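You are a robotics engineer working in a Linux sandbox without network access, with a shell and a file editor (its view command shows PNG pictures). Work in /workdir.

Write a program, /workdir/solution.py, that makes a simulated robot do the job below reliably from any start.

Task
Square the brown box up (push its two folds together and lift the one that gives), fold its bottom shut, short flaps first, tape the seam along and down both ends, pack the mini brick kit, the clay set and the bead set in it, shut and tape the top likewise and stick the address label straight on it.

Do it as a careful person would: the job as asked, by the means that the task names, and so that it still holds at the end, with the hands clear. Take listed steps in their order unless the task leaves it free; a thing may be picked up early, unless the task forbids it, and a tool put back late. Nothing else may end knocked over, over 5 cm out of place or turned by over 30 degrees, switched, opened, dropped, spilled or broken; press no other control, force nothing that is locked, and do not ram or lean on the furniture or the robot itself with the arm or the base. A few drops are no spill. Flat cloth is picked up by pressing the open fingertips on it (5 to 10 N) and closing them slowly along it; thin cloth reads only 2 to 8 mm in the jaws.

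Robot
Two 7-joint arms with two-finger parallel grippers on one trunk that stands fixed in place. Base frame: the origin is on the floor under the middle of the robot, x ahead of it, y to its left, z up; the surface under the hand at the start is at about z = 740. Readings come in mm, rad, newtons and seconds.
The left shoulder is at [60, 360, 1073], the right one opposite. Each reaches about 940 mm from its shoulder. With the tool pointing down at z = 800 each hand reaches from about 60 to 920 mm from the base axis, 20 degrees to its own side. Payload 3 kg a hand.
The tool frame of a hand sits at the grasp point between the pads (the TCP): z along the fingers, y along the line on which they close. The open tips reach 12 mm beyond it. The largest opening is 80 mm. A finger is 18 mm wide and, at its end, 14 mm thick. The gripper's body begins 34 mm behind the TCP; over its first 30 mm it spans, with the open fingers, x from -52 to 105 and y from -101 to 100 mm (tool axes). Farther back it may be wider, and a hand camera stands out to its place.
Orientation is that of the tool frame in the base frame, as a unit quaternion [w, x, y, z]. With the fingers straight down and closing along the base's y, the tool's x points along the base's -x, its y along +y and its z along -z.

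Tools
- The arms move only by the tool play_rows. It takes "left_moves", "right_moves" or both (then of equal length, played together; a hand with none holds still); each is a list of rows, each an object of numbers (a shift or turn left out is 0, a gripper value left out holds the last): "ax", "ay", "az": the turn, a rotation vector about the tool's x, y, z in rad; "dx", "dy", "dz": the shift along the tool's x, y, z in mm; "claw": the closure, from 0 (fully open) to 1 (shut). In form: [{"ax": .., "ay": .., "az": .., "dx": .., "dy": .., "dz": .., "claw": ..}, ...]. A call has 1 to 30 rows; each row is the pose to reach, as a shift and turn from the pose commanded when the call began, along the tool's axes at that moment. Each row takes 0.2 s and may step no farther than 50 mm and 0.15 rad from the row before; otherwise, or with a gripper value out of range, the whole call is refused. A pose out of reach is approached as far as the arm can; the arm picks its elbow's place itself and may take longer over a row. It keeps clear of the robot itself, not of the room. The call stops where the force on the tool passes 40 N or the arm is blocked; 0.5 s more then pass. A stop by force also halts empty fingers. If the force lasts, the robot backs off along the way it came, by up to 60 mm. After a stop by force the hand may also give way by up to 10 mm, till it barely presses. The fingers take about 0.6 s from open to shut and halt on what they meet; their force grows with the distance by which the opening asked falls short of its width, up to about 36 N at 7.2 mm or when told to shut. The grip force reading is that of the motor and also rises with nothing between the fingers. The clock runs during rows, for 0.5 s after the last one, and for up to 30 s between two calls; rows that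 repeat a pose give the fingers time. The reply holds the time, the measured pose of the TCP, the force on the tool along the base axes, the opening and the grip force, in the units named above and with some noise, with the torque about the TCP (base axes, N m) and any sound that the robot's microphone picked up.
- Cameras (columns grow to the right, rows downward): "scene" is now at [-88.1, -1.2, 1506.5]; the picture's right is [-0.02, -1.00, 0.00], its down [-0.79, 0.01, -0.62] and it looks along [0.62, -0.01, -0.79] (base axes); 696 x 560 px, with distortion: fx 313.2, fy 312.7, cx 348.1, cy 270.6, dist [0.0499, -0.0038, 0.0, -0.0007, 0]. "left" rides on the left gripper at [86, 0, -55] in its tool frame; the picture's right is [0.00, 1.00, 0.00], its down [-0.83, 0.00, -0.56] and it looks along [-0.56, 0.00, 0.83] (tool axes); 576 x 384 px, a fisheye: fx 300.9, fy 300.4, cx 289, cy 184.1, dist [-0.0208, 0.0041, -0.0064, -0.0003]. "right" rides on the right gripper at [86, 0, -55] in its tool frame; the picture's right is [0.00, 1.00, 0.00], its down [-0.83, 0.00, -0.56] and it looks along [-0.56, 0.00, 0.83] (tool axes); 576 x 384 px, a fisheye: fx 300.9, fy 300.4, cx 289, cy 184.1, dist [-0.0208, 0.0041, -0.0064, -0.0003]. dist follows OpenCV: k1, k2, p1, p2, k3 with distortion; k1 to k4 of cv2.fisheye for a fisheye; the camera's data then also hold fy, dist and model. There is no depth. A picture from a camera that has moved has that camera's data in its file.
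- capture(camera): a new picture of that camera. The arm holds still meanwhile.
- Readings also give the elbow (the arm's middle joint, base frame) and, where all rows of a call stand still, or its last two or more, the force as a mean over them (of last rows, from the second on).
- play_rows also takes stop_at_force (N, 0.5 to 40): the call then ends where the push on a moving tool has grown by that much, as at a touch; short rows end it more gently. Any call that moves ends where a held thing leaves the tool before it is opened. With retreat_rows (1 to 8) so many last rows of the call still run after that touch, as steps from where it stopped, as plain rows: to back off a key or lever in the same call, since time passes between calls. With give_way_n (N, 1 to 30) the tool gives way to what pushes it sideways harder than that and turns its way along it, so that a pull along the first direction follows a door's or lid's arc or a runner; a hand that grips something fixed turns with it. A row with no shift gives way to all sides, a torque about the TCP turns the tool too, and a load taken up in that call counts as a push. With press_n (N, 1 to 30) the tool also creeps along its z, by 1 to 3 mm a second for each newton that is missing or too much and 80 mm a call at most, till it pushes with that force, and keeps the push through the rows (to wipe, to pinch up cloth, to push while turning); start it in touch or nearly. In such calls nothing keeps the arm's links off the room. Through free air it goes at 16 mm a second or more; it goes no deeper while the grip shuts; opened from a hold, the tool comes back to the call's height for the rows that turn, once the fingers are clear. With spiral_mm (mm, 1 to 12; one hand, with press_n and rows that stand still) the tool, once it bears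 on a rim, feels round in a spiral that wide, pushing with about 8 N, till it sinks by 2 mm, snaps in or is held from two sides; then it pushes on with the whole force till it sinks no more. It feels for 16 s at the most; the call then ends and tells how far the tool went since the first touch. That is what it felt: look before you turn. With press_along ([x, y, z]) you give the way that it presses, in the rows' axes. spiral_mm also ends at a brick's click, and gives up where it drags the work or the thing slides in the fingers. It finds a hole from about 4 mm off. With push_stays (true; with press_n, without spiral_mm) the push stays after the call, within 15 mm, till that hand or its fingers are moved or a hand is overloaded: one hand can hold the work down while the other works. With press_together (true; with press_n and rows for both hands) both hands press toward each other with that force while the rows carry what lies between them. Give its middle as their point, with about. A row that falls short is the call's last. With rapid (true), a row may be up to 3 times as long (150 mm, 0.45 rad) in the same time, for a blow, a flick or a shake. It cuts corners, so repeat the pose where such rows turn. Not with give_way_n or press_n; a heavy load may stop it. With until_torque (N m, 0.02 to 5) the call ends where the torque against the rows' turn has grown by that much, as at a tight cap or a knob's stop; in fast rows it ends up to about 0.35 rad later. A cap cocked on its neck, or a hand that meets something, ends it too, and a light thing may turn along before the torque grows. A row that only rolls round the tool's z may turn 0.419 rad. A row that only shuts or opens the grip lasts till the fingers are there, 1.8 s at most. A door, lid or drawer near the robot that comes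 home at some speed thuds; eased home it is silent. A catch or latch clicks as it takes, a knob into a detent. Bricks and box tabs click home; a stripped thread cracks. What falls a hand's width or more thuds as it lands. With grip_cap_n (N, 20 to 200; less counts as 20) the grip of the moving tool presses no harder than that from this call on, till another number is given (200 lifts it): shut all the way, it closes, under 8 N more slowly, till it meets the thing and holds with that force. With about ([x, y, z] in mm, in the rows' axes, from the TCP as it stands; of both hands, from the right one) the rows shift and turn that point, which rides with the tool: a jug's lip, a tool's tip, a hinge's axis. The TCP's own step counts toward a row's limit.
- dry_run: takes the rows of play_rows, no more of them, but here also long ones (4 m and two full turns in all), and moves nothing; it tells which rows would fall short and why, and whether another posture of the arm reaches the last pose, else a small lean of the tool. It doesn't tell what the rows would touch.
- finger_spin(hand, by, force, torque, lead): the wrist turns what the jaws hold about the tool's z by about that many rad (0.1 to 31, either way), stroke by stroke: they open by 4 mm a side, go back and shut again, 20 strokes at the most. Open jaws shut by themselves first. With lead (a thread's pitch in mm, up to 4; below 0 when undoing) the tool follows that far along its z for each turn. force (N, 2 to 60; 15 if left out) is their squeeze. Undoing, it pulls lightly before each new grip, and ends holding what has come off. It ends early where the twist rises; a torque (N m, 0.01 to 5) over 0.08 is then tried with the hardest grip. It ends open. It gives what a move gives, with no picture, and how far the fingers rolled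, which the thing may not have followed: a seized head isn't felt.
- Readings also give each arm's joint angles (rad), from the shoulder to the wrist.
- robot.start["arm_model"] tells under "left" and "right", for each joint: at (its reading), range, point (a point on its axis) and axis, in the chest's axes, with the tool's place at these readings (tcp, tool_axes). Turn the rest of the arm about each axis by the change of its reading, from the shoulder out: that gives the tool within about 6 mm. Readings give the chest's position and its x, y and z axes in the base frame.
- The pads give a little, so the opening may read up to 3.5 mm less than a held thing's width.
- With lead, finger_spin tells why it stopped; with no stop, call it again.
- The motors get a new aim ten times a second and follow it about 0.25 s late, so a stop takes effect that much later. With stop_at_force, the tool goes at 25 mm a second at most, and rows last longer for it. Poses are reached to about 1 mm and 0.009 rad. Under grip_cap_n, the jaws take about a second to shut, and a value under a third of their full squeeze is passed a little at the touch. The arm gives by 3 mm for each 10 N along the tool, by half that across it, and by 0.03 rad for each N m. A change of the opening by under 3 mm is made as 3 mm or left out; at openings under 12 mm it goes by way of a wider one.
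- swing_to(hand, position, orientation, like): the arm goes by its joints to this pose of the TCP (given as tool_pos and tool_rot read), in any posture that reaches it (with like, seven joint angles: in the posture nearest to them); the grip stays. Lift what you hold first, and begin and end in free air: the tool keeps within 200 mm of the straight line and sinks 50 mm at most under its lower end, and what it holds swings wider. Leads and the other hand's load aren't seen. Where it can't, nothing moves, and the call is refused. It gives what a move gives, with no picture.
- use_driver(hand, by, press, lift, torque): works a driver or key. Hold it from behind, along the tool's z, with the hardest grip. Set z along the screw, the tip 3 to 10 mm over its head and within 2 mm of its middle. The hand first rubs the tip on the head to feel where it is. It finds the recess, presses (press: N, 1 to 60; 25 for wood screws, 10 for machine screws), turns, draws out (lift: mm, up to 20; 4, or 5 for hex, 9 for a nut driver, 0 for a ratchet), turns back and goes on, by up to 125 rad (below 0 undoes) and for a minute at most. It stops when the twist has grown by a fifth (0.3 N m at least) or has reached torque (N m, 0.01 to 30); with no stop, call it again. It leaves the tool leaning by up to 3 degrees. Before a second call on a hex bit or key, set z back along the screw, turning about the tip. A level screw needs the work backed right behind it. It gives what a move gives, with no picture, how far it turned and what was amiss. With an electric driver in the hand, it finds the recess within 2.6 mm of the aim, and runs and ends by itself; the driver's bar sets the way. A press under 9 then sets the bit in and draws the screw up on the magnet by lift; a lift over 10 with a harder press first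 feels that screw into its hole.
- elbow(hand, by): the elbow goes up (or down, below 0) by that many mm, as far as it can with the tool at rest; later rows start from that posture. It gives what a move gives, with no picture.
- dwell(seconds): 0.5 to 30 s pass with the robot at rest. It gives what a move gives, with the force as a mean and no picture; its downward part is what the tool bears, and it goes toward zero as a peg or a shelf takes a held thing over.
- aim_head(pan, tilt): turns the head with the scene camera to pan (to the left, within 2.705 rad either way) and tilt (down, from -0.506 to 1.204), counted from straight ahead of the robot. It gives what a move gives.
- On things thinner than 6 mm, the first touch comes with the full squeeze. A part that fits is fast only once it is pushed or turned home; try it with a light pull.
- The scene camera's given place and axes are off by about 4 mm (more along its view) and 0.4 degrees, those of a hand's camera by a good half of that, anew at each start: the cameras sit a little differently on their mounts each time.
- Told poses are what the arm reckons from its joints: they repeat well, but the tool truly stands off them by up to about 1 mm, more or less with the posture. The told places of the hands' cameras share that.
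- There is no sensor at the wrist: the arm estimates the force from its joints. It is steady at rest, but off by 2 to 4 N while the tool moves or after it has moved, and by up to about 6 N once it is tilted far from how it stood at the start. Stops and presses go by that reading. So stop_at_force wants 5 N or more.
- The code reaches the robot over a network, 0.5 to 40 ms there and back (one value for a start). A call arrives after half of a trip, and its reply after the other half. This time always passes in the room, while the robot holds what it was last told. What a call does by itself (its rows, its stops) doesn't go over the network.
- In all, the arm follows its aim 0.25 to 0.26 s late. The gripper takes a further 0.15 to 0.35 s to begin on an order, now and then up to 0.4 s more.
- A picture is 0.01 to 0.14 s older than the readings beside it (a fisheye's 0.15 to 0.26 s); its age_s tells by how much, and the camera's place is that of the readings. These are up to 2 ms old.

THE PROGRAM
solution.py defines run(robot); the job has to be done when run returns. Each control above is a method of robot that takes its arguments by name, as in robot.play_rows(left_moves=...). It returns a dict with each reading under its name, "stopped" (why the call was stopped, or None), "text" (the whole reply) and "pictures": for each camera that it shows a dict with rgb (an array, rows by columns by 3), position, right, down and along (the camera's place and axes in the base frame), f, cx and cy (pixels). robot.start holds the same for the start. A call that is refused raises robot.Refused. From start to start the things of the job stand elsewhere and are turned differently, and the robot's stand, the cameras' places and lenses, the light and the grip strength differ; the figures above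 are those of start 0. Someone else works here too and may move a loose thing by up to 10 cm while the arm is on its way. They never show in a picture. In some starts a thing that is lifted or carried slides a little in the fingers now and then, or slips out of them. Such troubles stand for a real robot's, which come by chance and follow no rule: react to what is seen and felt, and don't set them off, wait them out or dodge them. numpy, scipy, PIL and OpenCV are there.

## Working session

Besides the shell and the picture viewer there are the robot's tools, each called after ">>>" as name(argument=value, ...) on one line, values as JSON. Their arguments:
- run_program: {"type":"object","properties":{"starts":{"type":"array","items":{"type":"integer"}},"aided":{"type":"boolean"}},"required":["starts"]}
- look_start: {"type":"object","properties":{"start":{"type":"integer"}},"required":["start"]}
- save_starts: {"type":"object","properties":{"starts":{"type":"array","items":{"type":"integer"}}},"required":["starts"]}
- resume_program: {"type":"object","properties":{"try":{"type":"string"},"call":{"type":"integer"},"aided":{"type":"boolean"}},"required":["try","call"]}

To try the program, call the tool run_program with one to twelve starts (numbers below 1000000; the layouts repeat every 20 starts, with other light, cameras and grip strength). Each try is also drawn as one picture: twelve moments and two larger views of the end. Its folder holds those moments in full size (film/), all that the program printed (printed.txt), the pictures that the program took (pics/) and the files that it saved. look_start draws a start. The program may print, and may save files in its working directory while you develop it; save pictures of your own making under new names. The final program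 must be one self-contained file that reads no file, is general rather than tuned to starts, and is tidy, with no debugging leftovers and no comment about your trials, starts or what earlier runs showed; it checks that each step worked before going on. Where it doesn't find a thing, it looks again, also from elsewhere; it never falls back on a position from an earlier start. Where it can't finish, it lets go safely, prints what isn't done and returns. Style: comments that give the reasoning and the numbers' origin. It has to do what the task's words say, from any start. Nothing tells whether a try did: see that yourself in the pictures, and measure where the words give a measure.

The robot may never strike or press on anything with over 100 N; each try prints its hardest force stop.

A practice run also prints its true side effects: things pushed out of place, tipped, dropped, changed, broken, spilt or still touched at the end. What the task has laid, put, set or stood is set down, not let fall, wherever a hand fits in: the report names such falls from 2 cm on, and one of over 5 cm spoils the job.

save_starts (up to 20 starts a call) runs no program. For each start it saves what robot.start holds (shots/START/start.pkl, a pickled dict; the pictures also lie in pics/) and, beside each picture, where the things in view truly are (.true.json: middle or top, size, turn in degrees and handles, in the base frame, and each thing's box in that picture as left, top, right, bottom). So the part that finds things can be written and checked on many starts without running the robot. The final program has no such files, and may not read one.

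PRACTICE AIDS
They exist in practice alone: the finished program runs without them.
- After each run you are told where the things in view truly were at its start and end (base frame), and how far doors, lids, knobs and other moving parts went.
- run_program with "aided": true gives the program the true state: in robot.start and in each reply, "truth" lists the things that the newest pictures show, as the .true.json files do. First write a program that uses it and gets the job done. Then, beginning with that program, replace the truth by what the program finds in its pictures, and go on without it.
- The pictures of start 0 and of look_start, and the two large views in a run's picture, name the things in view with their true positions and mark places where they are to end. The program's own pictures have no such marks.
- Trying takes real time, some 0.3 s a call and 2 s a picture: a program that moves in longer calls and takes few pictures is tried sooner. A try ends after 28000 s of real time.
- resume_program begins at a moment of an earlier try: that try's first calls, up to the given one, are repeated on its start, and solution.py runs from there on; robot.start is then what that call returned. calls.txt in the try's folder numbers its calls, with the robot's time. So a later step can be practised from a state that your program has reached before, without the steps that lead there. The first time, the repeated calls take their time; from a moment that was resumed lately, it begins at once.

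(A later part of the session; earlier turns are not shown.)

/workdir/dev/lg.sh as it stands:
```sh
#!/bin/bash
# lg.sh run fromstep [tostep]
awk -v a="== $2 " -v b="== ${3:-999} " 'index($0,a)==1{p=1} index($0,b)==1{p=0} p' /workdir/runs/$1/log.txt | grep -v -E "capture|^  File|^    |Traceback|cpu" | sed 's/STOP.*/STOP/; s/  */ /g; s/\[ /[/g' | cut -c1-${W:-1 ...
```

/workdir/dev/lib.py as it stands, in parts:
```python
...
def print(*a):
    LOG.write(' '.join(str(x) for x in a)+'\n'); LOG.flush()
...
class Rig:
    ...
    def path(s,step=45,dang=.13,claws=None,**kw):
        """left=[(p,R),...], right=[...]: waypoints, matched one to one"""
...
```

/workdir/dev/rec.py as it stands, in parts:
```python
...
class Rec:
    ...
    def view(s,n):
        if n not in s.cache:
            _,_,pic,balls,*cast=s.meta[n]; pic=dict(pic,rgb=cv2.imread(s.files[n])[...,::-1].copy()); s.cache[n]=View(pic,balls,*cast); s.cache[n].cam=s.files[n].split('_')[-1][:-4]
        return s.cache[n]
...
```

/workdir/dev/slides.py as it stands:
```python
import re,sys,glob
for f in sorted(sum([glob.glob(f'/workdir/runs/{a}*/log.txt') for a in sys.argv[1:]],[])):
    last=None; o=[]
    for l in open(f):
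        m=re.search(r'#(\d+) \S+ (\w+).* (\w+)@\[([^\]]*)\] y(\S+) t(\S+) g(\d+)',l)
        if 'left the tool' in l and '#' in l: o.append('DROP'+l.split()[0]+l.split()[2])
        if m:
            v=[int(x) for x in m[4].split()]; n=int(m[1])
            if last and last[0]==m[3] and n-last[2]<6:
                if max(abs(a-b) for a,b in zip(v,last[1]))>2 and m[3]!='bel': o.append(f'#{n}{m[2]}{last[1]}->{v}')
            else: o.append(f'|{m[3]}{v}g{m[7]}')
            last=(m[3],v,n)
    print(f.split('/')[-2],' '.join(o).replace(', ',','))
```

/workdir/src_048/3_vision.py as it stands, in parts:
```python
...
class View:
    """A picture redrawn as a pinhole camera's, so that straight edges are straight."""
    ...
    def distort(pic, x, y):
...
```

View /workdir/m.png

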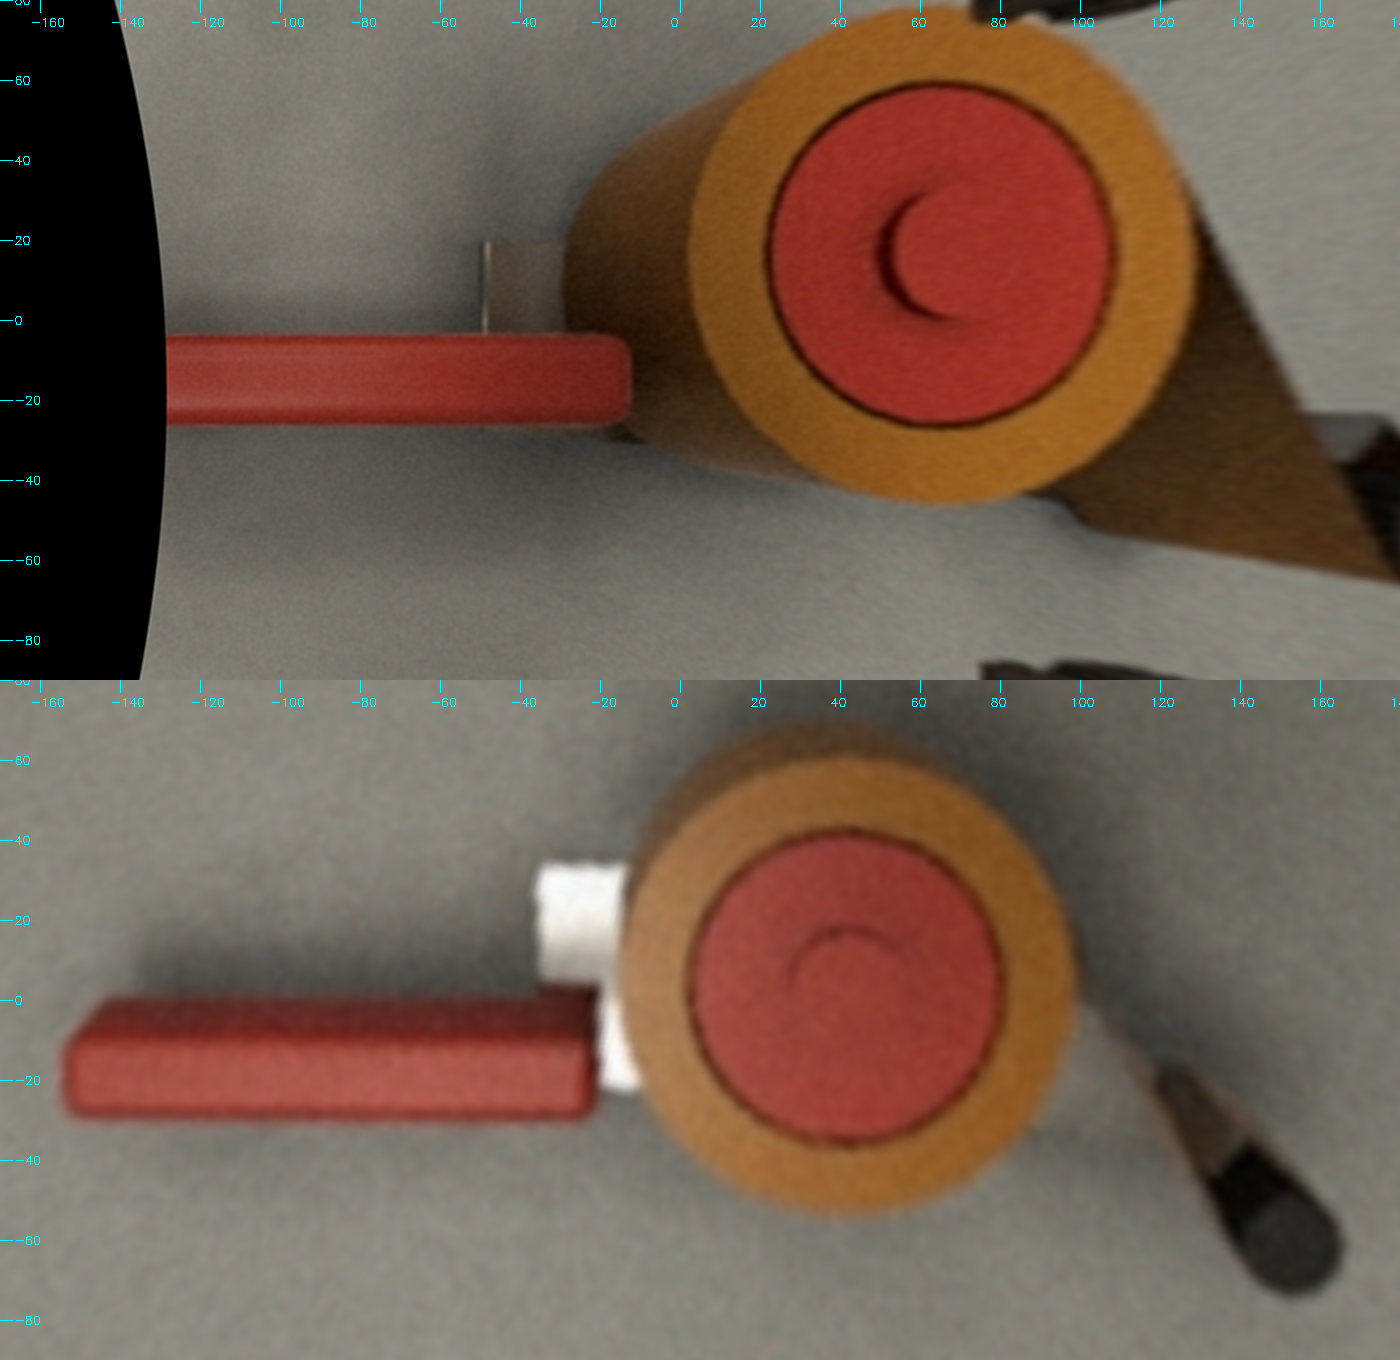

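```bash
cd /workdir; python dev/slides.py 049 | cut -c1-230 | head -60; cat dev/x7.py
```

```text
049_start20 |gun[-45,17,14]g22 #165start_tape[-44,21,14]->[-46,17,14] #212set_down[-48,13,13]->[-47,17,15] DROP#213set_down #213set_down[-47,17,15]->[-29,-14,40] #217clear_hands[-30,-14,40]->[-24,-14,69] |gun[-43,17,13]g22 |kit[0,
049_start24 |gun[-39,16,13]g36 DROP#218set_down
049_start25 |gun[-43,16,14]g32 #206start_tape[-43,20,14]->[-43,17,15]
049_start27 |gun[-43,17,14]g23 #164start_tape[-42,21,13]->[-44,17,14] #217set_down[-47,14,14]->[-46,17,15] |gun[-44,18,14]g22 #311start_tape[-43,21,14]->[-46,18,14] #338finish_tape[-44,20,14]->[-46,17,14] #361set_down[-47,13,14]->
049_start30 |gun[-45,17,14]g30 |kit[2,0,21]g29 |set[2,2,21]g30 |set[2,-1,18]g30 |gun[-42,18,13]g30 #506start_tape[-43,20,13]->[-44,17,13] |bel[1,24,43]g30
049_start31 |gun[-41,17,12]g27 #214set_down[-43,15,12]->[-43,18,13] |kit[-2,0,21]g27 |set[-2,0,21]g27 |set[0,1,9]g27 |gun[-43,17,14]g27 |bel[-3,25,44]g27
049_start32 |gun[-43,18,14]g27 |kit[0,0,21]g26 |set[0,0,21]g28 |set[-2,0,9]g27 |gun[-44,18,13]g28 |bel[-2,25,45]g27
049_start33 |gun[-46,17,14]g43 |kit[-2,0,21]g38 |set[-3,0,22]g43 |set[0,0,9]g43 |gun[-48,17,15]g43 |bel[-3,25,48]g43
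049_start34 |gun[-41,17,12]g26 #162start_tape[-41,20,11]->[-42,17,12] |kit[-1,0,22]g28 #340pack_set[-1,0,21]->[-1,0,25] |set[0,-1,21]g27 |set[-2,1,18]g27 |gun[-42,17,13]g27 #508start_tape[-41,19,13]->[-41,16,13] |bel[-2,26,49]g25
049_start35 |gun[-42,17,14]g41
049_start36 |gun[-42,17,13]g25 #187start_tape[-42,20,13]->[-44,17,13] |kit[-2,1,21]g24 |set[-2,2,21]g24 |set[1,0,9]g25 |gun[-41,17,13]g25 |bel[-1,25,47]g25
049_start58 |gun[-45,17,15]g22 #189start_tape[-44,21,15]->[-46,17,15] |gun[-45,17,15]g21 DROP#270take_gun
def start_tape(self):
    rig=self.rig; take=rig.aim["right"]
    try:
        for k in range(1,17): rig.go({"right":shifted(take,Z*25*k)},25)
        for k in range(15,0,-1): rig.go({"right":shifted(take,Z*25*k)},25)
    except Stopped: rig.call("dwell",seconds=1)
Job.start_tape=start_tape
```

```bash
cd /workdir; W=330 dev/lg.sh 049_start35 13 | sed 's/box\[.*//' | head -44
```

```text
== 13 lay_down (call 223, 279s)
 #224 282s rise L[383 -154 1004] F[-2 2 -4] w79.9 T[-0.3 -0.5 -0. ] R[390 -519 956] F[-1 0 -1] w63.8 gap149(19, 6) ql[-0.3 1. 1.6 2.2 -1.9 1.4 1.8] qr[-0.4 -0. -0.3 2.4 -2.7 -0.6 2. ] | right hand out of reach, approached as far as the arm can: row 3 (row 3: joint 6 at its end (1 is at the shoulder); short by 19.0 mm and 0.0 rad
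<run_path>.Stopped: a pose was out of reach

 #225 283s clear_hands L[383 -154 1034] F[-2 1 -4] w79.9 T[-0.2 -0.5 -0.1] 
 #226 284s rise L[383 -153 1130] F[-1 2 -4] w79.9 T[-0.3 -0.4 -0.1] 
 #227 285s grip L[383 -153 1130] F[-1 2 -4] w79.9 T[-0.3 -0.4 -0.1] 
 #228 286s clear_hands R[390 -519 956] F[-1 0 -3] w63.8 gap170(20, 7) ql[-0.3 1. 1.9 2.1 -1.7 1.5 1.6] qr[-0.4 -0. -0.3 2.4 -2.7 -0.6 2. ] | right hand out of reach, approached as far as the arm can: row 1 (row 1: joint 6 at its end (1 is at the shoulder); short by 9.0 mm and 0.0 rad) 
 #229 287s rise L[383 -153 1130] F[-1 2 -4] w79.9 T[-0.3 -0.4 -0.1] R[390 -519 957] F[-1 0 -2] w63.8 gap170(20, 7) ql[-0.3 1. 1.9 2.1 -1.7 1.5 1.6] qr[-0.4 -0. -0.3 2.4 -2.7 -0.6 2. ] | right hand out of reach, approached as far as the arm can: row 2 (row 2: joint 6 at its end (1 is at the shoulder); short by 43.0 mm and 0.0 rad
 #230 288s clear_hands L[382 -153 1159] F[-2 1 -6] w79.9 T[-0.3 -0.6 -0.2] 
 #231 289s grip L[382 -153 1159] F[-2 1 -6] w79.9 T[-0.3 -0.6 -0.2] 
 #232 290s clear_hands R[390 -518 963] F[-2 -1 -2] w63.8 gap168(20, 7) ql[-0.3 1. 1.9 2.1 -1.7 1.5 1.6] qr[0.3 -0.1 -0.9 2.4 -2.8 -0.6 2.1] | right hand out of reach, approached as far as the arm can: row 2 (row 2: joint 6, 7 at its end (1 is at the shoulder); short by 9.0 mm and 0.0 rad) 
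 #233 291s rise L[382 -153 1159] F[-2 3 -4] w79.9 T[-0.2 -0.5 -0.1] R[389 -518 966] F[-1 1 -2] w63.8 gap171(20, 7) ql[-0.3 1. 1.9 2.1 -1.7 1.5 1.6] qr[0.3 -0.1 -0.9 2.4 -2.8 -0.6 2.1] | right hand out of reach, approached as far as the arm can: row 2 (row 2: joint 6, 7 at its end (1 is at the shoulder); short by 35.0 mm and 0.0 
 #234 292s clear_hands L[382 -153 1190] F[-2 2 -4] w79.9 T[-0.3 -0.4 -0.2] 
 #235 293s grip L[382 -154 1190] F[-2 2 -3] w79.9 T[-0.2 -0.4 -0.2] 
 #236 294s clear_hands R[390 -518 967] F[-2 0 -2] w63.8 gap164(20, 7) ql[-0.3 1. 1.9 2. -1.6 1.5 1.5] qr[0.2 -0.1 -0.8 2.4 -2.8 -0.6 2.1] | right hand out of reach, approached as far as the arm can: row 1 (row 1: joint 6, 7 at its end (1 is at the shoulder); short by 8.0 mm and 0.0 rad) 
== end (call 236, 294s)
```

```bash
cd /workdir; W=230 dev/lg.sh 049_start25 17 | sed 's/box\[.*//' | head -50
```

```text
== 17 pack_set (call 356, 426s)
 #357 427s rise L[322 -106 1130] F[0 0 0] w40.0 R[541 -194 1130] F[0 0 0] w40.0 
 #358 432s enter R[486 -390 1130] F[1 1 0] w80.0 
 #359 433s swing swing_to L[486 90 1130] F[-1 2 1] w40.0 ql[-1.3 -0.8 1.4 1.8 0.8 1.9 -0. ] 
 #360 435s enter L[486 90 1130] F[0 2 0] w80.0 R[487 -390 1130] F[1 1 0] w80.0 
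 #361 dry left_moves right_moves ok
 refit [431.7 -149.7 68.1] -> [433.8 -151.5 67.5] skew 1.2 flaps [90. 88. 79. 84. 3. 5. -87. -88.] match 0.76 true [433. -149.5 792. -112. 90. ]
 #365 437s enter R[500 -441 1130] F[-1 1 0] w70.0 
 #366 440s swing swing_to L[380 90 1130] F[0 1 0] w80.0 ql[-0.6 -0.9 1. 2.3 0.7 1.5 1.6] 
 #367 441s enter L[380 90 1130] F[0 1 0] w70.0 R[500 -441 1130] F[0 0 1] w70.0 
 #368 dry left_moves right_moves ok
 #369 443s close_in L[379 66 860] F[1 1 1] w70.0 
 find brick kit: [385.6 93.1 92. ] (0.1s) err [-1.4 2.1 -0. ]
 #372 446s close_in L[386 68 802] F[-1 1 0] w70.0 
 find brick kit: [384.3 98.5 89.9] (0.0s) err [-2.7 7.5 -2.1]
 #374 448s take L[385 98 793] F[1 1 5] w70.0 gap258(2, 10) ql[-1. -0.9 1.9 2.5 1.4 0.8 1.3] qr[-2.2 0.3 2.1 2. -0.2 1.6 0. ] STOP
 #375 449s take L[384 96 867] F[0 0 -1] w70.0 
 #376 451s rise L[386 91 1130] F[-1 1 1] w70.0 R[500 -441 1130] F[0 0 -1] w70.0 
 #377 454s enter L[491 113 1129] F[0 2 2] w80.0 R[500 -440 1130] F[-1 0 0] w80.0 
 #378 dry left_moves right_moves ok
 find brick kit: [388. 91.6 92.1] (0.1s) err [1. 0.6 0.1]
 #382 458s enter L[389 85 1129] F[0 0 1] w70.0 R[500 -440 1130] F[1 -1 0] w70.0 
 #383 dry left_moves right_moves ok
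 #384 460s close_in L[388 65 858] F[0 0 1] w70.0 
 find brick kit: NO (0.1s)
 #387 462s rise L[390 59 1129] F[0 0 1] w70.0 R[500 -441 1130] F[1 0 0] w70.0 
 #388 465s enter L[491 112 1129] F[0 1 0] w80.0 R[500 -440 1130] F[1 0 0] w80.0 
 #389 dry left_moves right_moves ok
 find brick kit: [388.3 92.2 92.2] (0.1s) err [1.3 1.2 0.2]
 #393 469s enter L[389 85 1129] F[1 1 2] w70.0 R[500 -441 1130] F[1 0 0] w70.0 
 #394 dry left_moves right_moves ok
 #395 471s close_in L[388 66 859] F[-1 1 1] w70.0 
 find brick kit: NO (0.1s)
 #398 472s rise L[390 60 1128] F[1 1 0] w70.0 R[500 -441 1130] F[1 0 0] w70.0 
 #399 476s enter L[491 113 1129] F[0 2 1] w80.0 R[500 -440 1130] F[0 1 -1] w80.0 
 #400 dry left_moves right_moves ok
 find brick kit: [388.2 92.2 92.3] (0.1s) err [1.2 1.2 0.3]
 #404 479s enter L[389 85 1129] F[-1 1 2] w70.0 R[500 -440 1130] F[1 1 -1] w70.0 
 #405 dry left_moves right_moves ok
 #406 481s close_in L[388 66 858] F[-1 1 2] w70.0 
 find brick kit: NO (0.1s)
 #409 483s rise L[391 60 1129] F[0 0 1] w70.0 R[500 -440 1130] F[0 0 0] w70.0 
 #410 486s enter L[492 114 1129] F[0 1 1] w80.0 R[500 -440 1130] F[0 0 1] w80.0 
 #411 dry left_moves right_moves ok
 find brick kit: [388.7 92.2 92.3] (0.1s) err [1.7 1.2 0.3]
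 #415 490s enter L[390 85 1129] F[1 1 1] w70.0 R[500 -440 1130] F[0 0 -1] w70.0 
 #416 dry left_moves right_moves ok
 #417 492s close_in L[389 66 859] F[0 1 2] w70.0 
 find brick kit: NO (0.1s)
 #420 494s rise L[390 60 1129] F[0 1 1] w70.0 R[500 -441 1130] F[0 1 -1] w70.0 
```

```bash
cd /workdir; W=330 dev/lg.sh 049_start35 11 13 | sed 's/box\[.*//; s/gun@[^|]*g[0-9]*//' | tail -22;  W=330 dev/lg.sh 049_start35 7 8 | sed 's/box\[.*//' | head -4; cat dev/v5.py; python dev/v5.py "brick kit" 049_start25:386 049_start25:373
```

```text
== 11 cut_tape (call 204, 253s)
 #205 253s cut_tape L[382 -154 943] F[-1 5 14] w79.9 T[-0.2 -0.6 -0. ] R[348 -445 1001] F[4 -6 -4] w21.8 T[-0.9 0.7 -0. ]  
 #206 254s cut_tape L[382 -154 943] F[-2 3 14] w79.9 T[-0.1 -0.6 0.1] R[351 -435 1013] F[4 -4 -4] w21.8 T[-0.9 0.7 -0. ]  
 #207 255s cut_tape L[382 -154 943] F[-2 5 14] w79.9 T[-0.2 -0.6 0.1] R[355 -422 1025] F[4 -5 -2] w21.8 T[-0.7 0.3 -0. ]  
 #208 256s cut_tape L[382 -154 943] F[-2 4 14] w79.9 T[-0.2 -0.6 0.1] R[359 -410 1035] F[5 -4 -3] w21.8 T[-0.6 0.7 -0. ]  
 #209 256s cut_tape L[382 -154 943] F[-1 4 14] w79.9 T[-0.2 -0.5 -0.1] R[364 -398 1044] F[3 -9 1] w22.1 T[-0.9 0.5 -0.4]  | heard: snap 
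 #210 258s cut_tape L[382 -154 943] F[-2 4 14] w79.9 T[-0.2 -0.6 0.1] R[350 -438 1044] F[6 0 -2] w22.1  
 #211 259s cut_tape L[382 -154 943] F[-2 4 14] w79.9 T[-0.2 -0.6 0.1] R[353 -428 1180] F[6 0 -4] w21.8 T[0.1 0.4 0.2]  
 #212 261s cut_tape L[382 -154 1004] F[-2 2 -4] w79.9 R[353 -429 1180] F[6 -1 -4] w21.8  
== 12 return_gun (call 212, 261s)
 #213 263s set_down R[410 -349 1225] F[4 -1 -3] w21.8 T[0.3 0.4 -0.1]  
 #214 269s set_down R[390 -519 784] F[-1 1 -5] w21.8  
 #215 270s feel R[390 -519 781] F[-1 1 -6] w21.8  
 #216 270s feel R[390 -519 779] F[-2 1 -6] w21.8  
 #217 271s feel R[390 -519 775] F[-2 0 -6] w21.8  
 #218 272s feel R[390 -520 772] F[-2 0 -5] w21.8  
 #219 273s feel R[390 -519 770] F[-2 2 -6] w21.8  
 #220 273s feel R[390 -519 769] F[-1 0 -2] w21.8  
 #221 274s feel R[390 -519 769] F[-2 -2 4] w21.8 T[0.1 -0.5 0.1]  
 #222 276s grip R[390 -519 769] F[-1 -1 0] w63.8 
 #223 279s set_down R[390 -520 867] F[-2 0 -2] w63.8 
== 7 fetch_gun (call 136, 173s)
 #137 179s swing swing_to L[416 -229 943] F[-3 2 18] w79.9 R[387 -521 1130] F[-3 0 -2] w64.3 qr[-2.4 1.4 2.3 2.6 -0.9 1.4 0.1] 
 #138 179s enter L[416 -229 942] F[-3 2 18] w79.9 R[387 -520 1130] F[-2 0 -2] w64.3 
 #139 dry right_moves left_moves right hand would fall short: row 3 (row 3: the arm would meet the robot's body; short by 164.0 mm and 0.0 rad; another posture of the arm reaches the last pose)
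exec(open('/workdir/dev/v2.py').read().split("for run in")[0])
# v5.py name run:firstview ...   overlays the true outline (yellow) and the mask used (cyan)
ims=[]; name=sys.argv[1]
for a in sys.argv[2:]:
    run,n=a.split(':'); r=Rec(run); rec=[x for x in r.R if x[0]=='find' and x[1]==name and x[3][0]==int(n)][0]; k=TN.get(name,name)
    t=mk(name); t.place=rec[2]; vs=[r.view(i) for i in rec[3]]; ok=t.find(vs); true=true_place(k,rec[4][k]) if k in rec[4] else t.place; print(ok,t.place,true)
    for v,m in zip(vs,t.masks(vs,true)): ims.append(show(v,[placed(t.shape,true)],m)[20:520,90:750])
cv2.imwrite('/workdir/m.png',tile(ims,3))Traceback (most recent call last):
  File "/workdir/dev/v5.py", line 5, in <module>
    run,n=a.split(':'); r=Rec(run); rec=[x for x in r.R if x[0]=='find' and x[1]==name and x[3][0]==int(n)][0]; k=TN.get(name,name)
                                        ~~~~~~~~~~~~~~~~~~~~~~~~~~~~~~~~~~~~~~~~~~~~~~~~~~~~~~~~~~~~~~~~~~~^^^
IndexError: list index out of range
```

```bash
cd /workdir; python dev/v5.py "brick kit" 049_start25:385 049_start25:373
```

```text
False [388.   91.6  92.1] [387.  91. -88.]
True [384.3  98.5  89.9] [387.  91. -88.]
```

View /workdir/m.png

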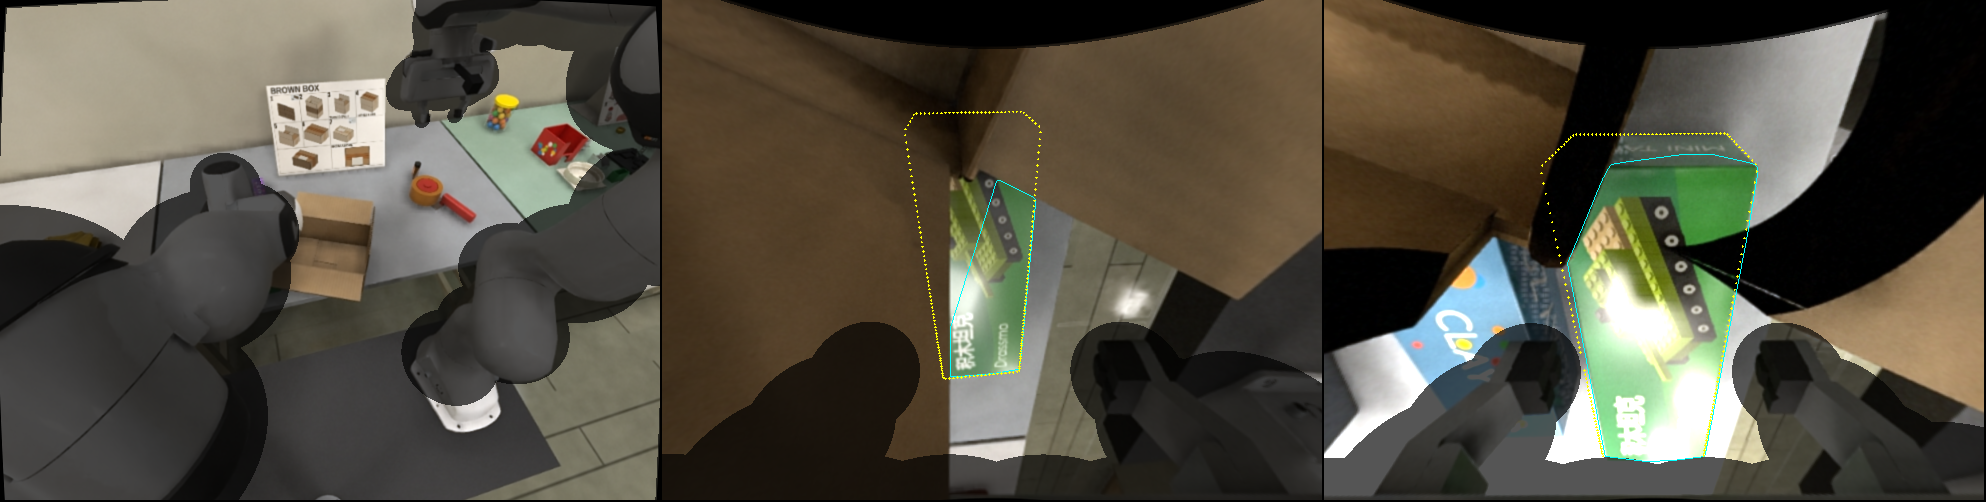

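```bash
cd /workdir; grep -H "MOVED" runs/04[6-9]*/log.txt | sed 's/runs.//; s/.log.txt: *MOVED//' | cut -c1-150 | head -50; grep -c "find tape gun: NO" runs/04[6-9]*/log.txt | grep -v ":0"
```

```text
047_start29 clay set [458.0, -162.0, 783.0] -> [459.0, -163.0, 767.0] yaw -111.0->-111.0 tilt 0 hand at 22
047_start35 mini brick kit [400.0, -164.0, 783.0] -> [398.0, -163.0, 767.0] yaw 62.0->62.0 tilt 0 hand at 20
047_start38 brown box [377.0, -358.0, 742.0] -> [315.0, -422.0, 742.0] yaw -70.0->-74.0 tilt 0 hand at 413
048_start20 clay set [456.0, -166.0, 783.0] -> [459.0, -167.0, 767.0] yaw -112.0->-112.0 tilt 0 hand at 22
048_start20 red tape gun [336.0, -356.0, 1066.0] -> [431.0, -729.0, 767.0] yaw 66.0->72.0 tilt 176 hand at 288
048_start21 clay set [476.0, -167.0, 783.0] -> [476.0, -167.0, 767.0] yaw 69.0->69.0 tilt 0 hand at 22
048_start23 clay set [460.0, -165.0, 783.0] -> [461.0, -166.0, 767.0] yaw -112.0->-112.0 tilt 0 hand at 22
048_start26 clay set [445.0, -164.0, 783.0] -> [445.0, -164.0, 767.0] yaw 67.0->67.0 tilt 0 hand at 22
048_start28 brown box [514.0, -265.0, 742.0] -> [360.0, -147.0, 876.0] yaw -62.0->-112.0 tilt 90 hand at 419
048_start28 clay set [455.0, -160.0, 784.0] -> [456.0, -161.0, 767.0] yaw -112.0->-112.0 tilt 0 hand at 21
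048_start30 mini brick kit [386.0, 194.0, 760.0] -> [385.0, 251.0, 760.0] yaw -88.0->-88.0 tilt 0 hand at 53
048_start30 clay set [464.0, -143.0, 802.0] -> [464.0, -143.0, 767.0] yaw -116.0->-116.0 tilt 0 hand at 23
048_start30 bead set [433.0, -128.0, 825.0] -> [423.0, -145.0, 810.0] yaw -26.0->-13.0 tilt 25 hand at 99
048_start34 brown box [567.0, -47.0, 801.0] -> [546.0, -26.0, 742.0] yaw -64.0->-65.0 tilt 0 hand at 297
048_start34 mini brick kit [393.0, -139.0, 782.0] -> [391.0, -139.0, 767.0] yaw -112.0->-112.0 tilt 0 hand at 21
048_start34 clay set [452.0, -157.0, 783.0] -> [453.0, -157.0, 767.0] yaw -112.0->-112.0 tilt 0 hand at 22
048_start34 bead set [729.0, 140.0, 787.0] -> [736.0, 146.0, 757.0] yaw -4.0->3.0 tilt 0 hand at 232
048_start34 bead set [735.0, 150.0, 787.0] -> [614.0, 61.0, 757.0] yaw 3.0->-5.0 tilt 0 hand at 305
048_start58 brown box [395.0, -357.0, 742.0] -> [315.0, -141.0, 876.0] yaw -69.0->-114.0 tilt 90 hand at 402
049_start20 mini brick kit [400.0, -140.0, 782.0] -> [397.0, -139.0, 767.0] yaw 68.0->68.0 tilt 0 hand at 21
049_start30 mini brick kit [401.0, -137.0, 782.0] -> [399.0, -136.0, 767.0] yaw -112.0->-112.0 tilt 0 hand at 21
049_start30 clay set [455.0, -163.0, 784.0] -> [455.0, -163.0, 767.0] yaw -112.0->-112.0 tilt 0 hand at 21
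049_start31 mini brick kit [397.0, -136.0, 782.0] -> [395.0, -134.0, 767.0] yaw -111.0->-111.0 tilt 0 hand at 21
049_start31 clay set [455.0, -158.0, 783.0] -> [457.0, -158.0, 767.0] yaw -109.0->-109.0 tilt 0 hand at 22
049_start32 mini brick kit [350.0, 79.0, 760.0] -> [365.0, 83.0, 760.0] yaw 106.0->115.0 tilt 0 hand at 215
049_start32 clay set [455.0, -164.0, 783.0] -> [457.0, -165.0, 767.0] yaw 69.0->69.0 tilt 0 hand at 22
049_start33 clay set [457.0, -156.0, 782.0] -> [459.0, -157.0, 767.0] yaw 69.0->69.0 tilt 0 hand at 23
049_start34 clay set [454.0, 195.0, 760.0] -> [520.0, 188.0, 760.0] yaw -158.0->-158.0 tilt 0 hand at 89
049_start34 clay set [452.0, -160.0, 783.0] -> [454.0, -161.0, 767.0] yaw -112.0->-112.0 tilt 0 hand at 22
049_start36 mini brick kit [400.0, -135.0, 782.0] -> [398.0, -134.0, 767.0] yaw 69.0->68.0 tilt 0 hand at 21
049_start36 clay set [457.0, -155.0, 784.0] -> [457.0, -156.0, 767.0] yaw 69.0->69.0 tilt 0 hand at 21
049_start58 brown box [396.0, -357.0, 742.0] -> [370.0, -178.0, 876.0] yaw -69.0->-112.0 tilt 90 hand at 414
runs/047_start27/log.txt:11
runs/047_start29/log.txt:2
runs/047_start35/log.txt:2
runs/047_start38/log.txt:2
runs/048_start20/log.txt:10
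runs/048_start58/log.txt:10
runs/049_start24/log.txt:10
runs/049_start58/log.txt:5
```

```bash
cd /workdir; python - <<'E'
import sys; sys.path.insert(0,'dev')
exec(open('dev/rec.py').read())
ims=[]
for run in ('047_start27','048_start20','048_start58','049_start58'):
    r=Rec(run)
    F=[x for x in r.R if x[0]=='find' and x[1]=='tape gun']
    bad=[x for x in F if x[4]['red tape gun'].get('tilt',0)>20 and len(x[3])==3]
    x=bad[0]; print(run,x[3],x[4]['red tape gun'])
    for n in (x[3][0],x[3][2]):
        img=cv2.imread(r.files[n]); v=r.view(n); c=np.array(x[4]['red tape gun']['centre']); cc=(c-v.eye)@v.axes.T
        col,row=View.distort(r.meta[n][2],np.array(cc[0]/cc[2]),np.array(cc[1]/cc[2])); h=70 if v.cam=='scene' else 130
        M=np.float32([[400/h/2,0,200-col*200/h],[0,200/h,200-row*200/h]]); ims.append(cv2.warpAffine(img,M,(400,400),flags=cv2.INTER_CUBIC))
cv2.imwrite('m.png',np.vstack([np.hstack(ims[0::2]),np.hstack(ims[1::2])]))
E
```

```text
Traceback (most recent call last):
  File "<stdin>", line 8, in <module>
IndexError: list index out of range
```

View /workdir/m.png

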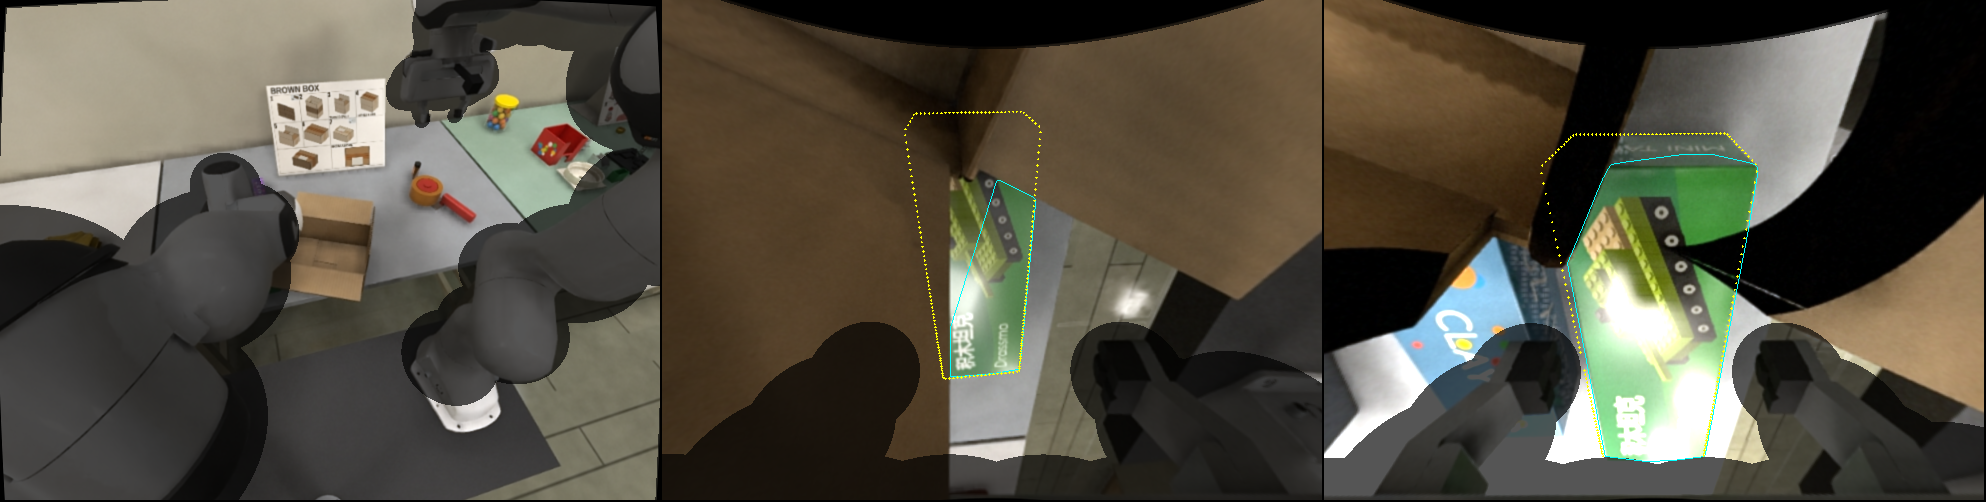

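```bash
cd /workdir; python - <<'E'
import sys; sys.path.insert(0,'dev')
exec(open('dev/rec.py').read())
ims=[]
for run in ('047_start27','048_start20','048_start58','049_start58'):
    r=Rec(run)
    F=[x for x in r.R if x[0]=='find' and x[1]=='tape gun' and len(x[3])==3]
    x=F[-5]; print(run,x[3],x[4]['red tape gun'])
    for n in (x[3][0],x[3][2]):
        img=cv2.imread(r.files[n]); v=r.view(n); c=np.array(x[4]['red tape gun']['centre']); cc=(c-v.eye)@v.axes.T
        col,row=View.distort(r.meta[n][2],np.array(cc[0]/cc[2]),np.array(cc[1]/cc[2])); h=70 if v.cam=='scene' else 130
        M=np.float32([[400/h/2,0,200-col*200/h],[0,200/h,200-row*200/h]]); ims.append(cv2.warpAffine(img,M,(400,400),flags=cv2.INTER_CUBIC))
cv2.imwrite('m.png',np.vstack([np.hstack(ims[0::2]),np.hstack(ims[1::2])]))
E
```

```text
047_start27 [181, 182, 183] {'name': 'red tape gun', 'centre': [544.0, -783.0, 769.0], 'size': [307.0, 125.0, 58.0], 'yaw': 74.0, 'tilt': 0, 'foot_top_z': [740.0, 798.0], 'handles': [[535.0, -878.0, 769.0]]}
048_start20 [583, 584, 585] {'name': 'red tape gun', 'centre': [431.0, -729.0, 767.0], 'size': [307.0, 125.0, 58.0], 'yaw': 72.0, 'tilt': 176, 'foot_top_z': [727.0, 808.0], 'handles': [[387.0, -813.0, 761.0]]}
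048_start58 [204, 205, 206] {'name': 'red tape gun', 'centre': [489.0, -761.0, 767.0], 'size': [307.0, 125.0, 58.0], 'yaw': 93.0, 'tilt': 176, 'foot_top_z': [727.0, 808.0], 'handles': [[476.0, -855.0, 761.0]]}
049_start58 [279, 280, 281] {'name': 'red tape gun', 'centre': [282.0, -606.0, 781.0], 'size': [307.0, 125.0, 58.0], 'yaw': 0.0, 'tilt': 90, 'foot_top_z': [643.0, 919.0], 'handles': [[195.0, -607.0, 743.0]]}
```

View /workdir/m.png

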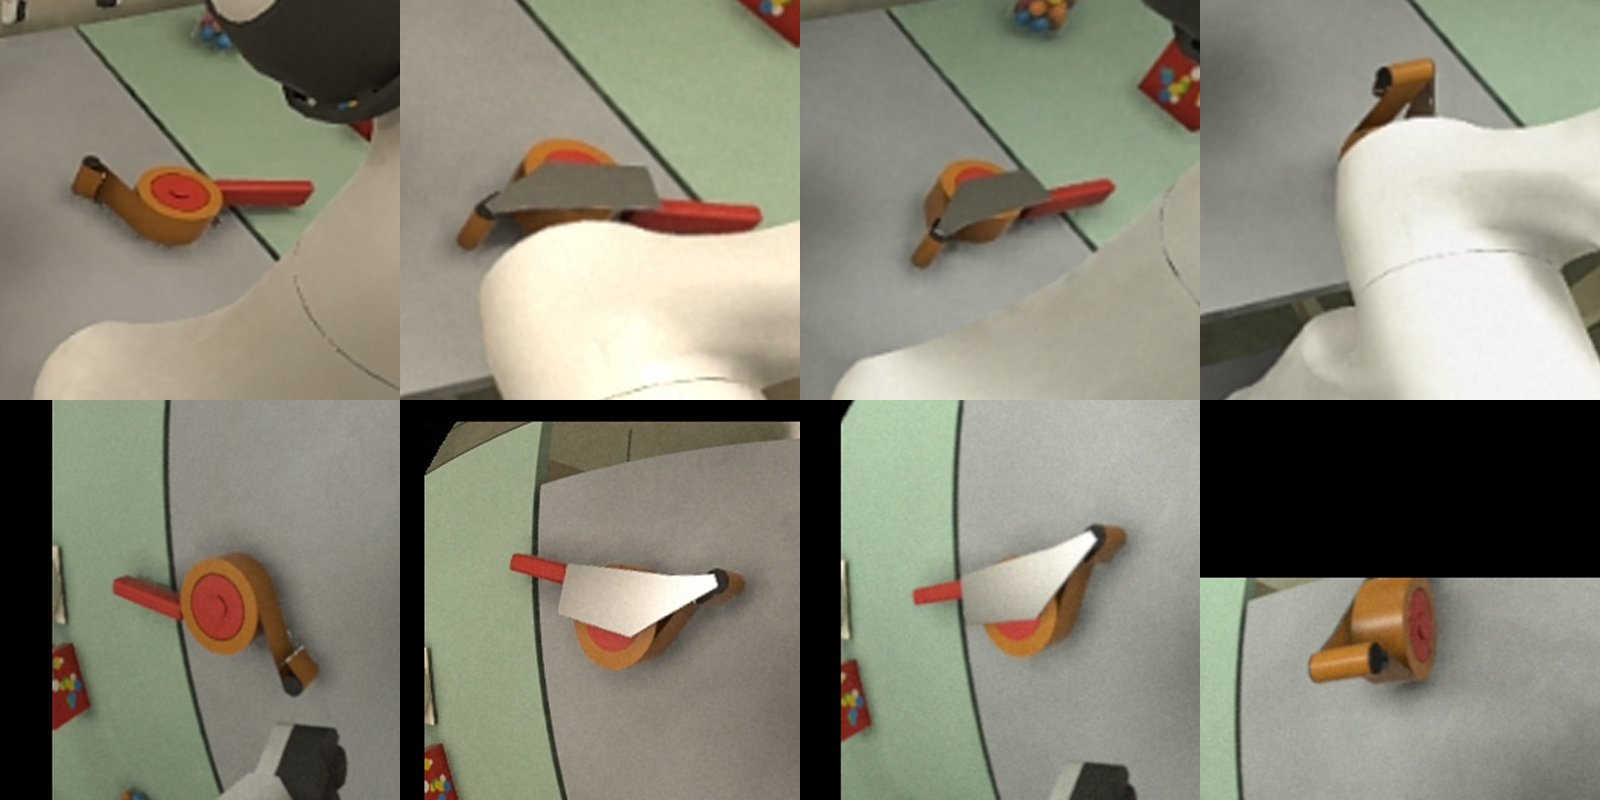

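>>> resume_program(try="runs/048_start58", call=160, aided=true)

```text
start 58: the program ran to its end; ended at 212 s after 9 calls; force stops 0; side effects: order box back bottom is still touched; order box front bottom is still touched; picture: runs/050_start58/film.png
truly, at the start (base frame, mm): brown box middle [394.0, -231.0, 742.0], turned -86.0 degrees; mini brick kit middle [315.0, 156.0, 760.0], turned -86.0 degrees; brown box inside top [349.0, -234.0, 828.0], turned -86.0 degrees; clay set middle [414.0, 227.0, 760.0], turned 109.0 degrees; bead set middle [642.0, -90.0, 757.0], turned 178.0 degrees; address label middle [437.0, 12.0, 815.0], turned -104.0 degrees; brown box back top flap middle [499.0, -394.0, 752.0], turned to 0.0 degrees (shut 90.0, open 0.0); label feeder middle [463.0, 6.0, 777.0], turned -104.0 degrees; brown box back wall middle [405.0, -400.0, 752.0], turned to 178.0 degrees (shut 90.0, open 0.0); brown box front top flap middle [487.0, -224.0, 742.0], turned to 0.0 degrees (shut 90.0, open 0.0); brown box left top flap middle [481.0, -190.0, 749.0], turned to 0.0 degrees (shut 90.0, open 0.0); brown box left wall middle [391.0, -196.0, 749.0], turned to 2.0 degrees (shut 90.0, open 0.0); red tape gun middle [463.0, -612.0, 769.0], turned 25.0 degrees; brown box back bottom flap middle [312.0, -406.0, 752.0], turned to 0.0 degrees (shut 90.0, open 0.0); brown box front bottom flap middle [300.0, -237.0, 742.0], turned to 0.0 degrees (shut 90.0, open 0.0); brown box left bottom flap middle [302.0, -202.0, 749.0], turned to 0.0 degrees (shut 90.0, open 0.0)
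truly, at the end (base frame, mm): brown box middle [316.0, -144.0, 876.0], turned -110.0 degrees; mini brick kit middle [315.0, 156.0, 760.0], turned -86.0 degrees; brown box inside top [397.0, -174.0, 921.0], turned -110.0 degrees; clay set middle [414.0, 227.0, 760.0], turned 109.0 degrees; bead set middle [642.0, -90.0, 757.0], turned 178.0 degrees; address label middle [437.0, 12.0, 815.0], turned -104.0 degrees; brown box right bottom flap middle [370.0, -251.0, 920.0], turned to 93.5 degrees (shut 90.0, open 0.0); brown box front bottom flap middle [356.0, -159.0, 929.0], turned to 87.8 degrees (shut 90.0, open 0.0); brown box back bottom flap middle [436.0, -194.0, 928.0], turned to 88.2 degrees (shut 90.0, open 0.0); brown box right wall middle [354.0, -291.0, 876.0], turned to 88.2 degrees (shut 90.0, open 0.0); brown box back wall middle [477.0, -209.0, 876.0], turned to 91.8 degrees (shut 90.0, open 0.0); brown box left bottom flap middle [423.0, -102.0, 919.0], turned to 95.0 degrees (shut 90.0, open 0.0); brown box right top flap middle [354.0, -291.0, 786.0], turned to -0.0 degrees (shut 90.0, open 0.0); brown box left wall middle [439.0, -62.0, 876.0], turned to 88.2 degrees (shut 90.0, open 0.0); brown box front top flap middle [316.0, -144.0, 783.0], turned to -0.0 degrees (shut 90.0, open 0.0); brown box back top flap middle [473.0, -208.0, 783.0], turned to 5.2 degrees (shut 90.0, open 0.0)
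truly, parts that move: brown box back top flap turns from 90 (shut) to 0 (open) degrees: 0 at the start, 0 to 6.3 on the way, 5.2 at the end; brown box back wall turns from 90 (shut) to 0 (open) degrees: 178 at the start, 45.1 to 178 on the way, 91.8 at the end; brown box front top flap turns from 90 (shut) to 0 (open) degrees: 0 at the start, -0.4 to 0.6 on the way, -0 at the end; brown box left top flap turns from 90 (shut) to 0 (open) degrees: 0 at the start, 0 to 6.5 on the way, 1.2 at the end; brown box left wall turns from 90 (shut) to 0 (open) degrees: 2 at the start, 2 to 134.9 on the way, 88.2 at the end; brown box back bottom flap turns from 90 (shut) to 0 (open) degrees: 0 at the start, 0 to 90.4 on the way, 88.2 at the end; brown box front bottom flap turns from 90 (shut) to 0 (open) degrees: 0 at the start, 0 to 90.4 on the way, 87.8 at the end; brown box left bottom flap turns from 90 (shut) to 0 (open) degrees: 0 at the start, 0 to 167.5 on the way, 95 at the end
```

```bash
cd /workdir; cat runs/050_start58/log.txt | sed 's/box\[.*//; s/L\[[^R]*R\[/R[/' | cut -c1-330; W=330 dev/lg.sh 048_start58 8 9 | head -8 | cut -c1-330
```

```text
== 8 start_tape (call 160, 203s)
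  #161 204s start_tape R[ 427 -643  794] F[ 2  2 -4] w22.1 gun@[-44  17  14] y25 t1 g21 
  #162 205s start_tape R[ 427 -642  818] F[ 2  1 -4] w22.1 gun@[-44  17  14] y25 t0 g21 
  #163 206s start_tape R[ 428 -642  843] F[ 2  0 -5] w22.1 gun@[-44  17  14] y25 t0 g21 
  #164 206s start_tape R[ 427 -643  868] F[ 1  1 -4] w22.1 gun@[-43  17  14] y25 t0 g21 
  #165 207s start_tape R[ 427 -643  893] F[ 1  0 -5] w22.1 gun@[-43  17  13] y25 t0 g21 
  #166 208s start_tape R[ 427 -644  918] F[ 1  1 -5] w22.1 gun@[-44  17  14] y25 t0 g21 
  #167 208s start_tape R[ 427 -643  943] F[ 3  0 -4] w22.1 gun@[-44  18  14] y25 t0 g21 
  #168 210s start_tape R[ 428 -643  968] F[2 1 0] w0.0 gap126(12, 6) ql[-1.3 -0.5  2.5  2.2  0.3 -0.1  0.2] qr[-0.3 -0.1 -0.4  2.6  0.4  0.6 -1.5] STOP stopped in row 1 (right hand): the held thing left the tool; the commanded pose is now the measured one | heard: thud 
  #169 212s start_tape dwell 
   cpu 0.0
== end (call 169, 212s)
== 8 start_tape (call 160, 203s)
 #161 207s start_tape R[427 -643 1073] F[1 1 0] w0.0 gap125(12, 6) ql[-1.3 -0.5 2.5 2.2 0.3 -0.1 0.2] qr[-0.4 -0.3 -0.4 2.4 0.2 0.9 -1.3] STOP
<run_path>.Stopped: stopped in row 13 (right hand): the held thing left the tool; the commanded pose is now the measured one

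 #162 208s clear_hands L[376 -218 974] F[1 3 0] w80.0 T[-0.5 0. -0.2] box[315 -144 876] y-109 w88 b95,94,68,66 t1,-0,3,0 
 #163 209s rise L[376 -218 996] F[0 2 -3] w80.0 T[-0.5 -0.1 0.1] box[315 -145 876] y-109 w88 b95,94,54,54 t1,-0,2,0 
 #164 211s grip L[375 -219 996] F[0 2 -2] w80.0 T[-0.5 0.1 0. ] 
 #165 212s clear_hands R[427 -642 1102] F[2 2 1] w0.0 
```

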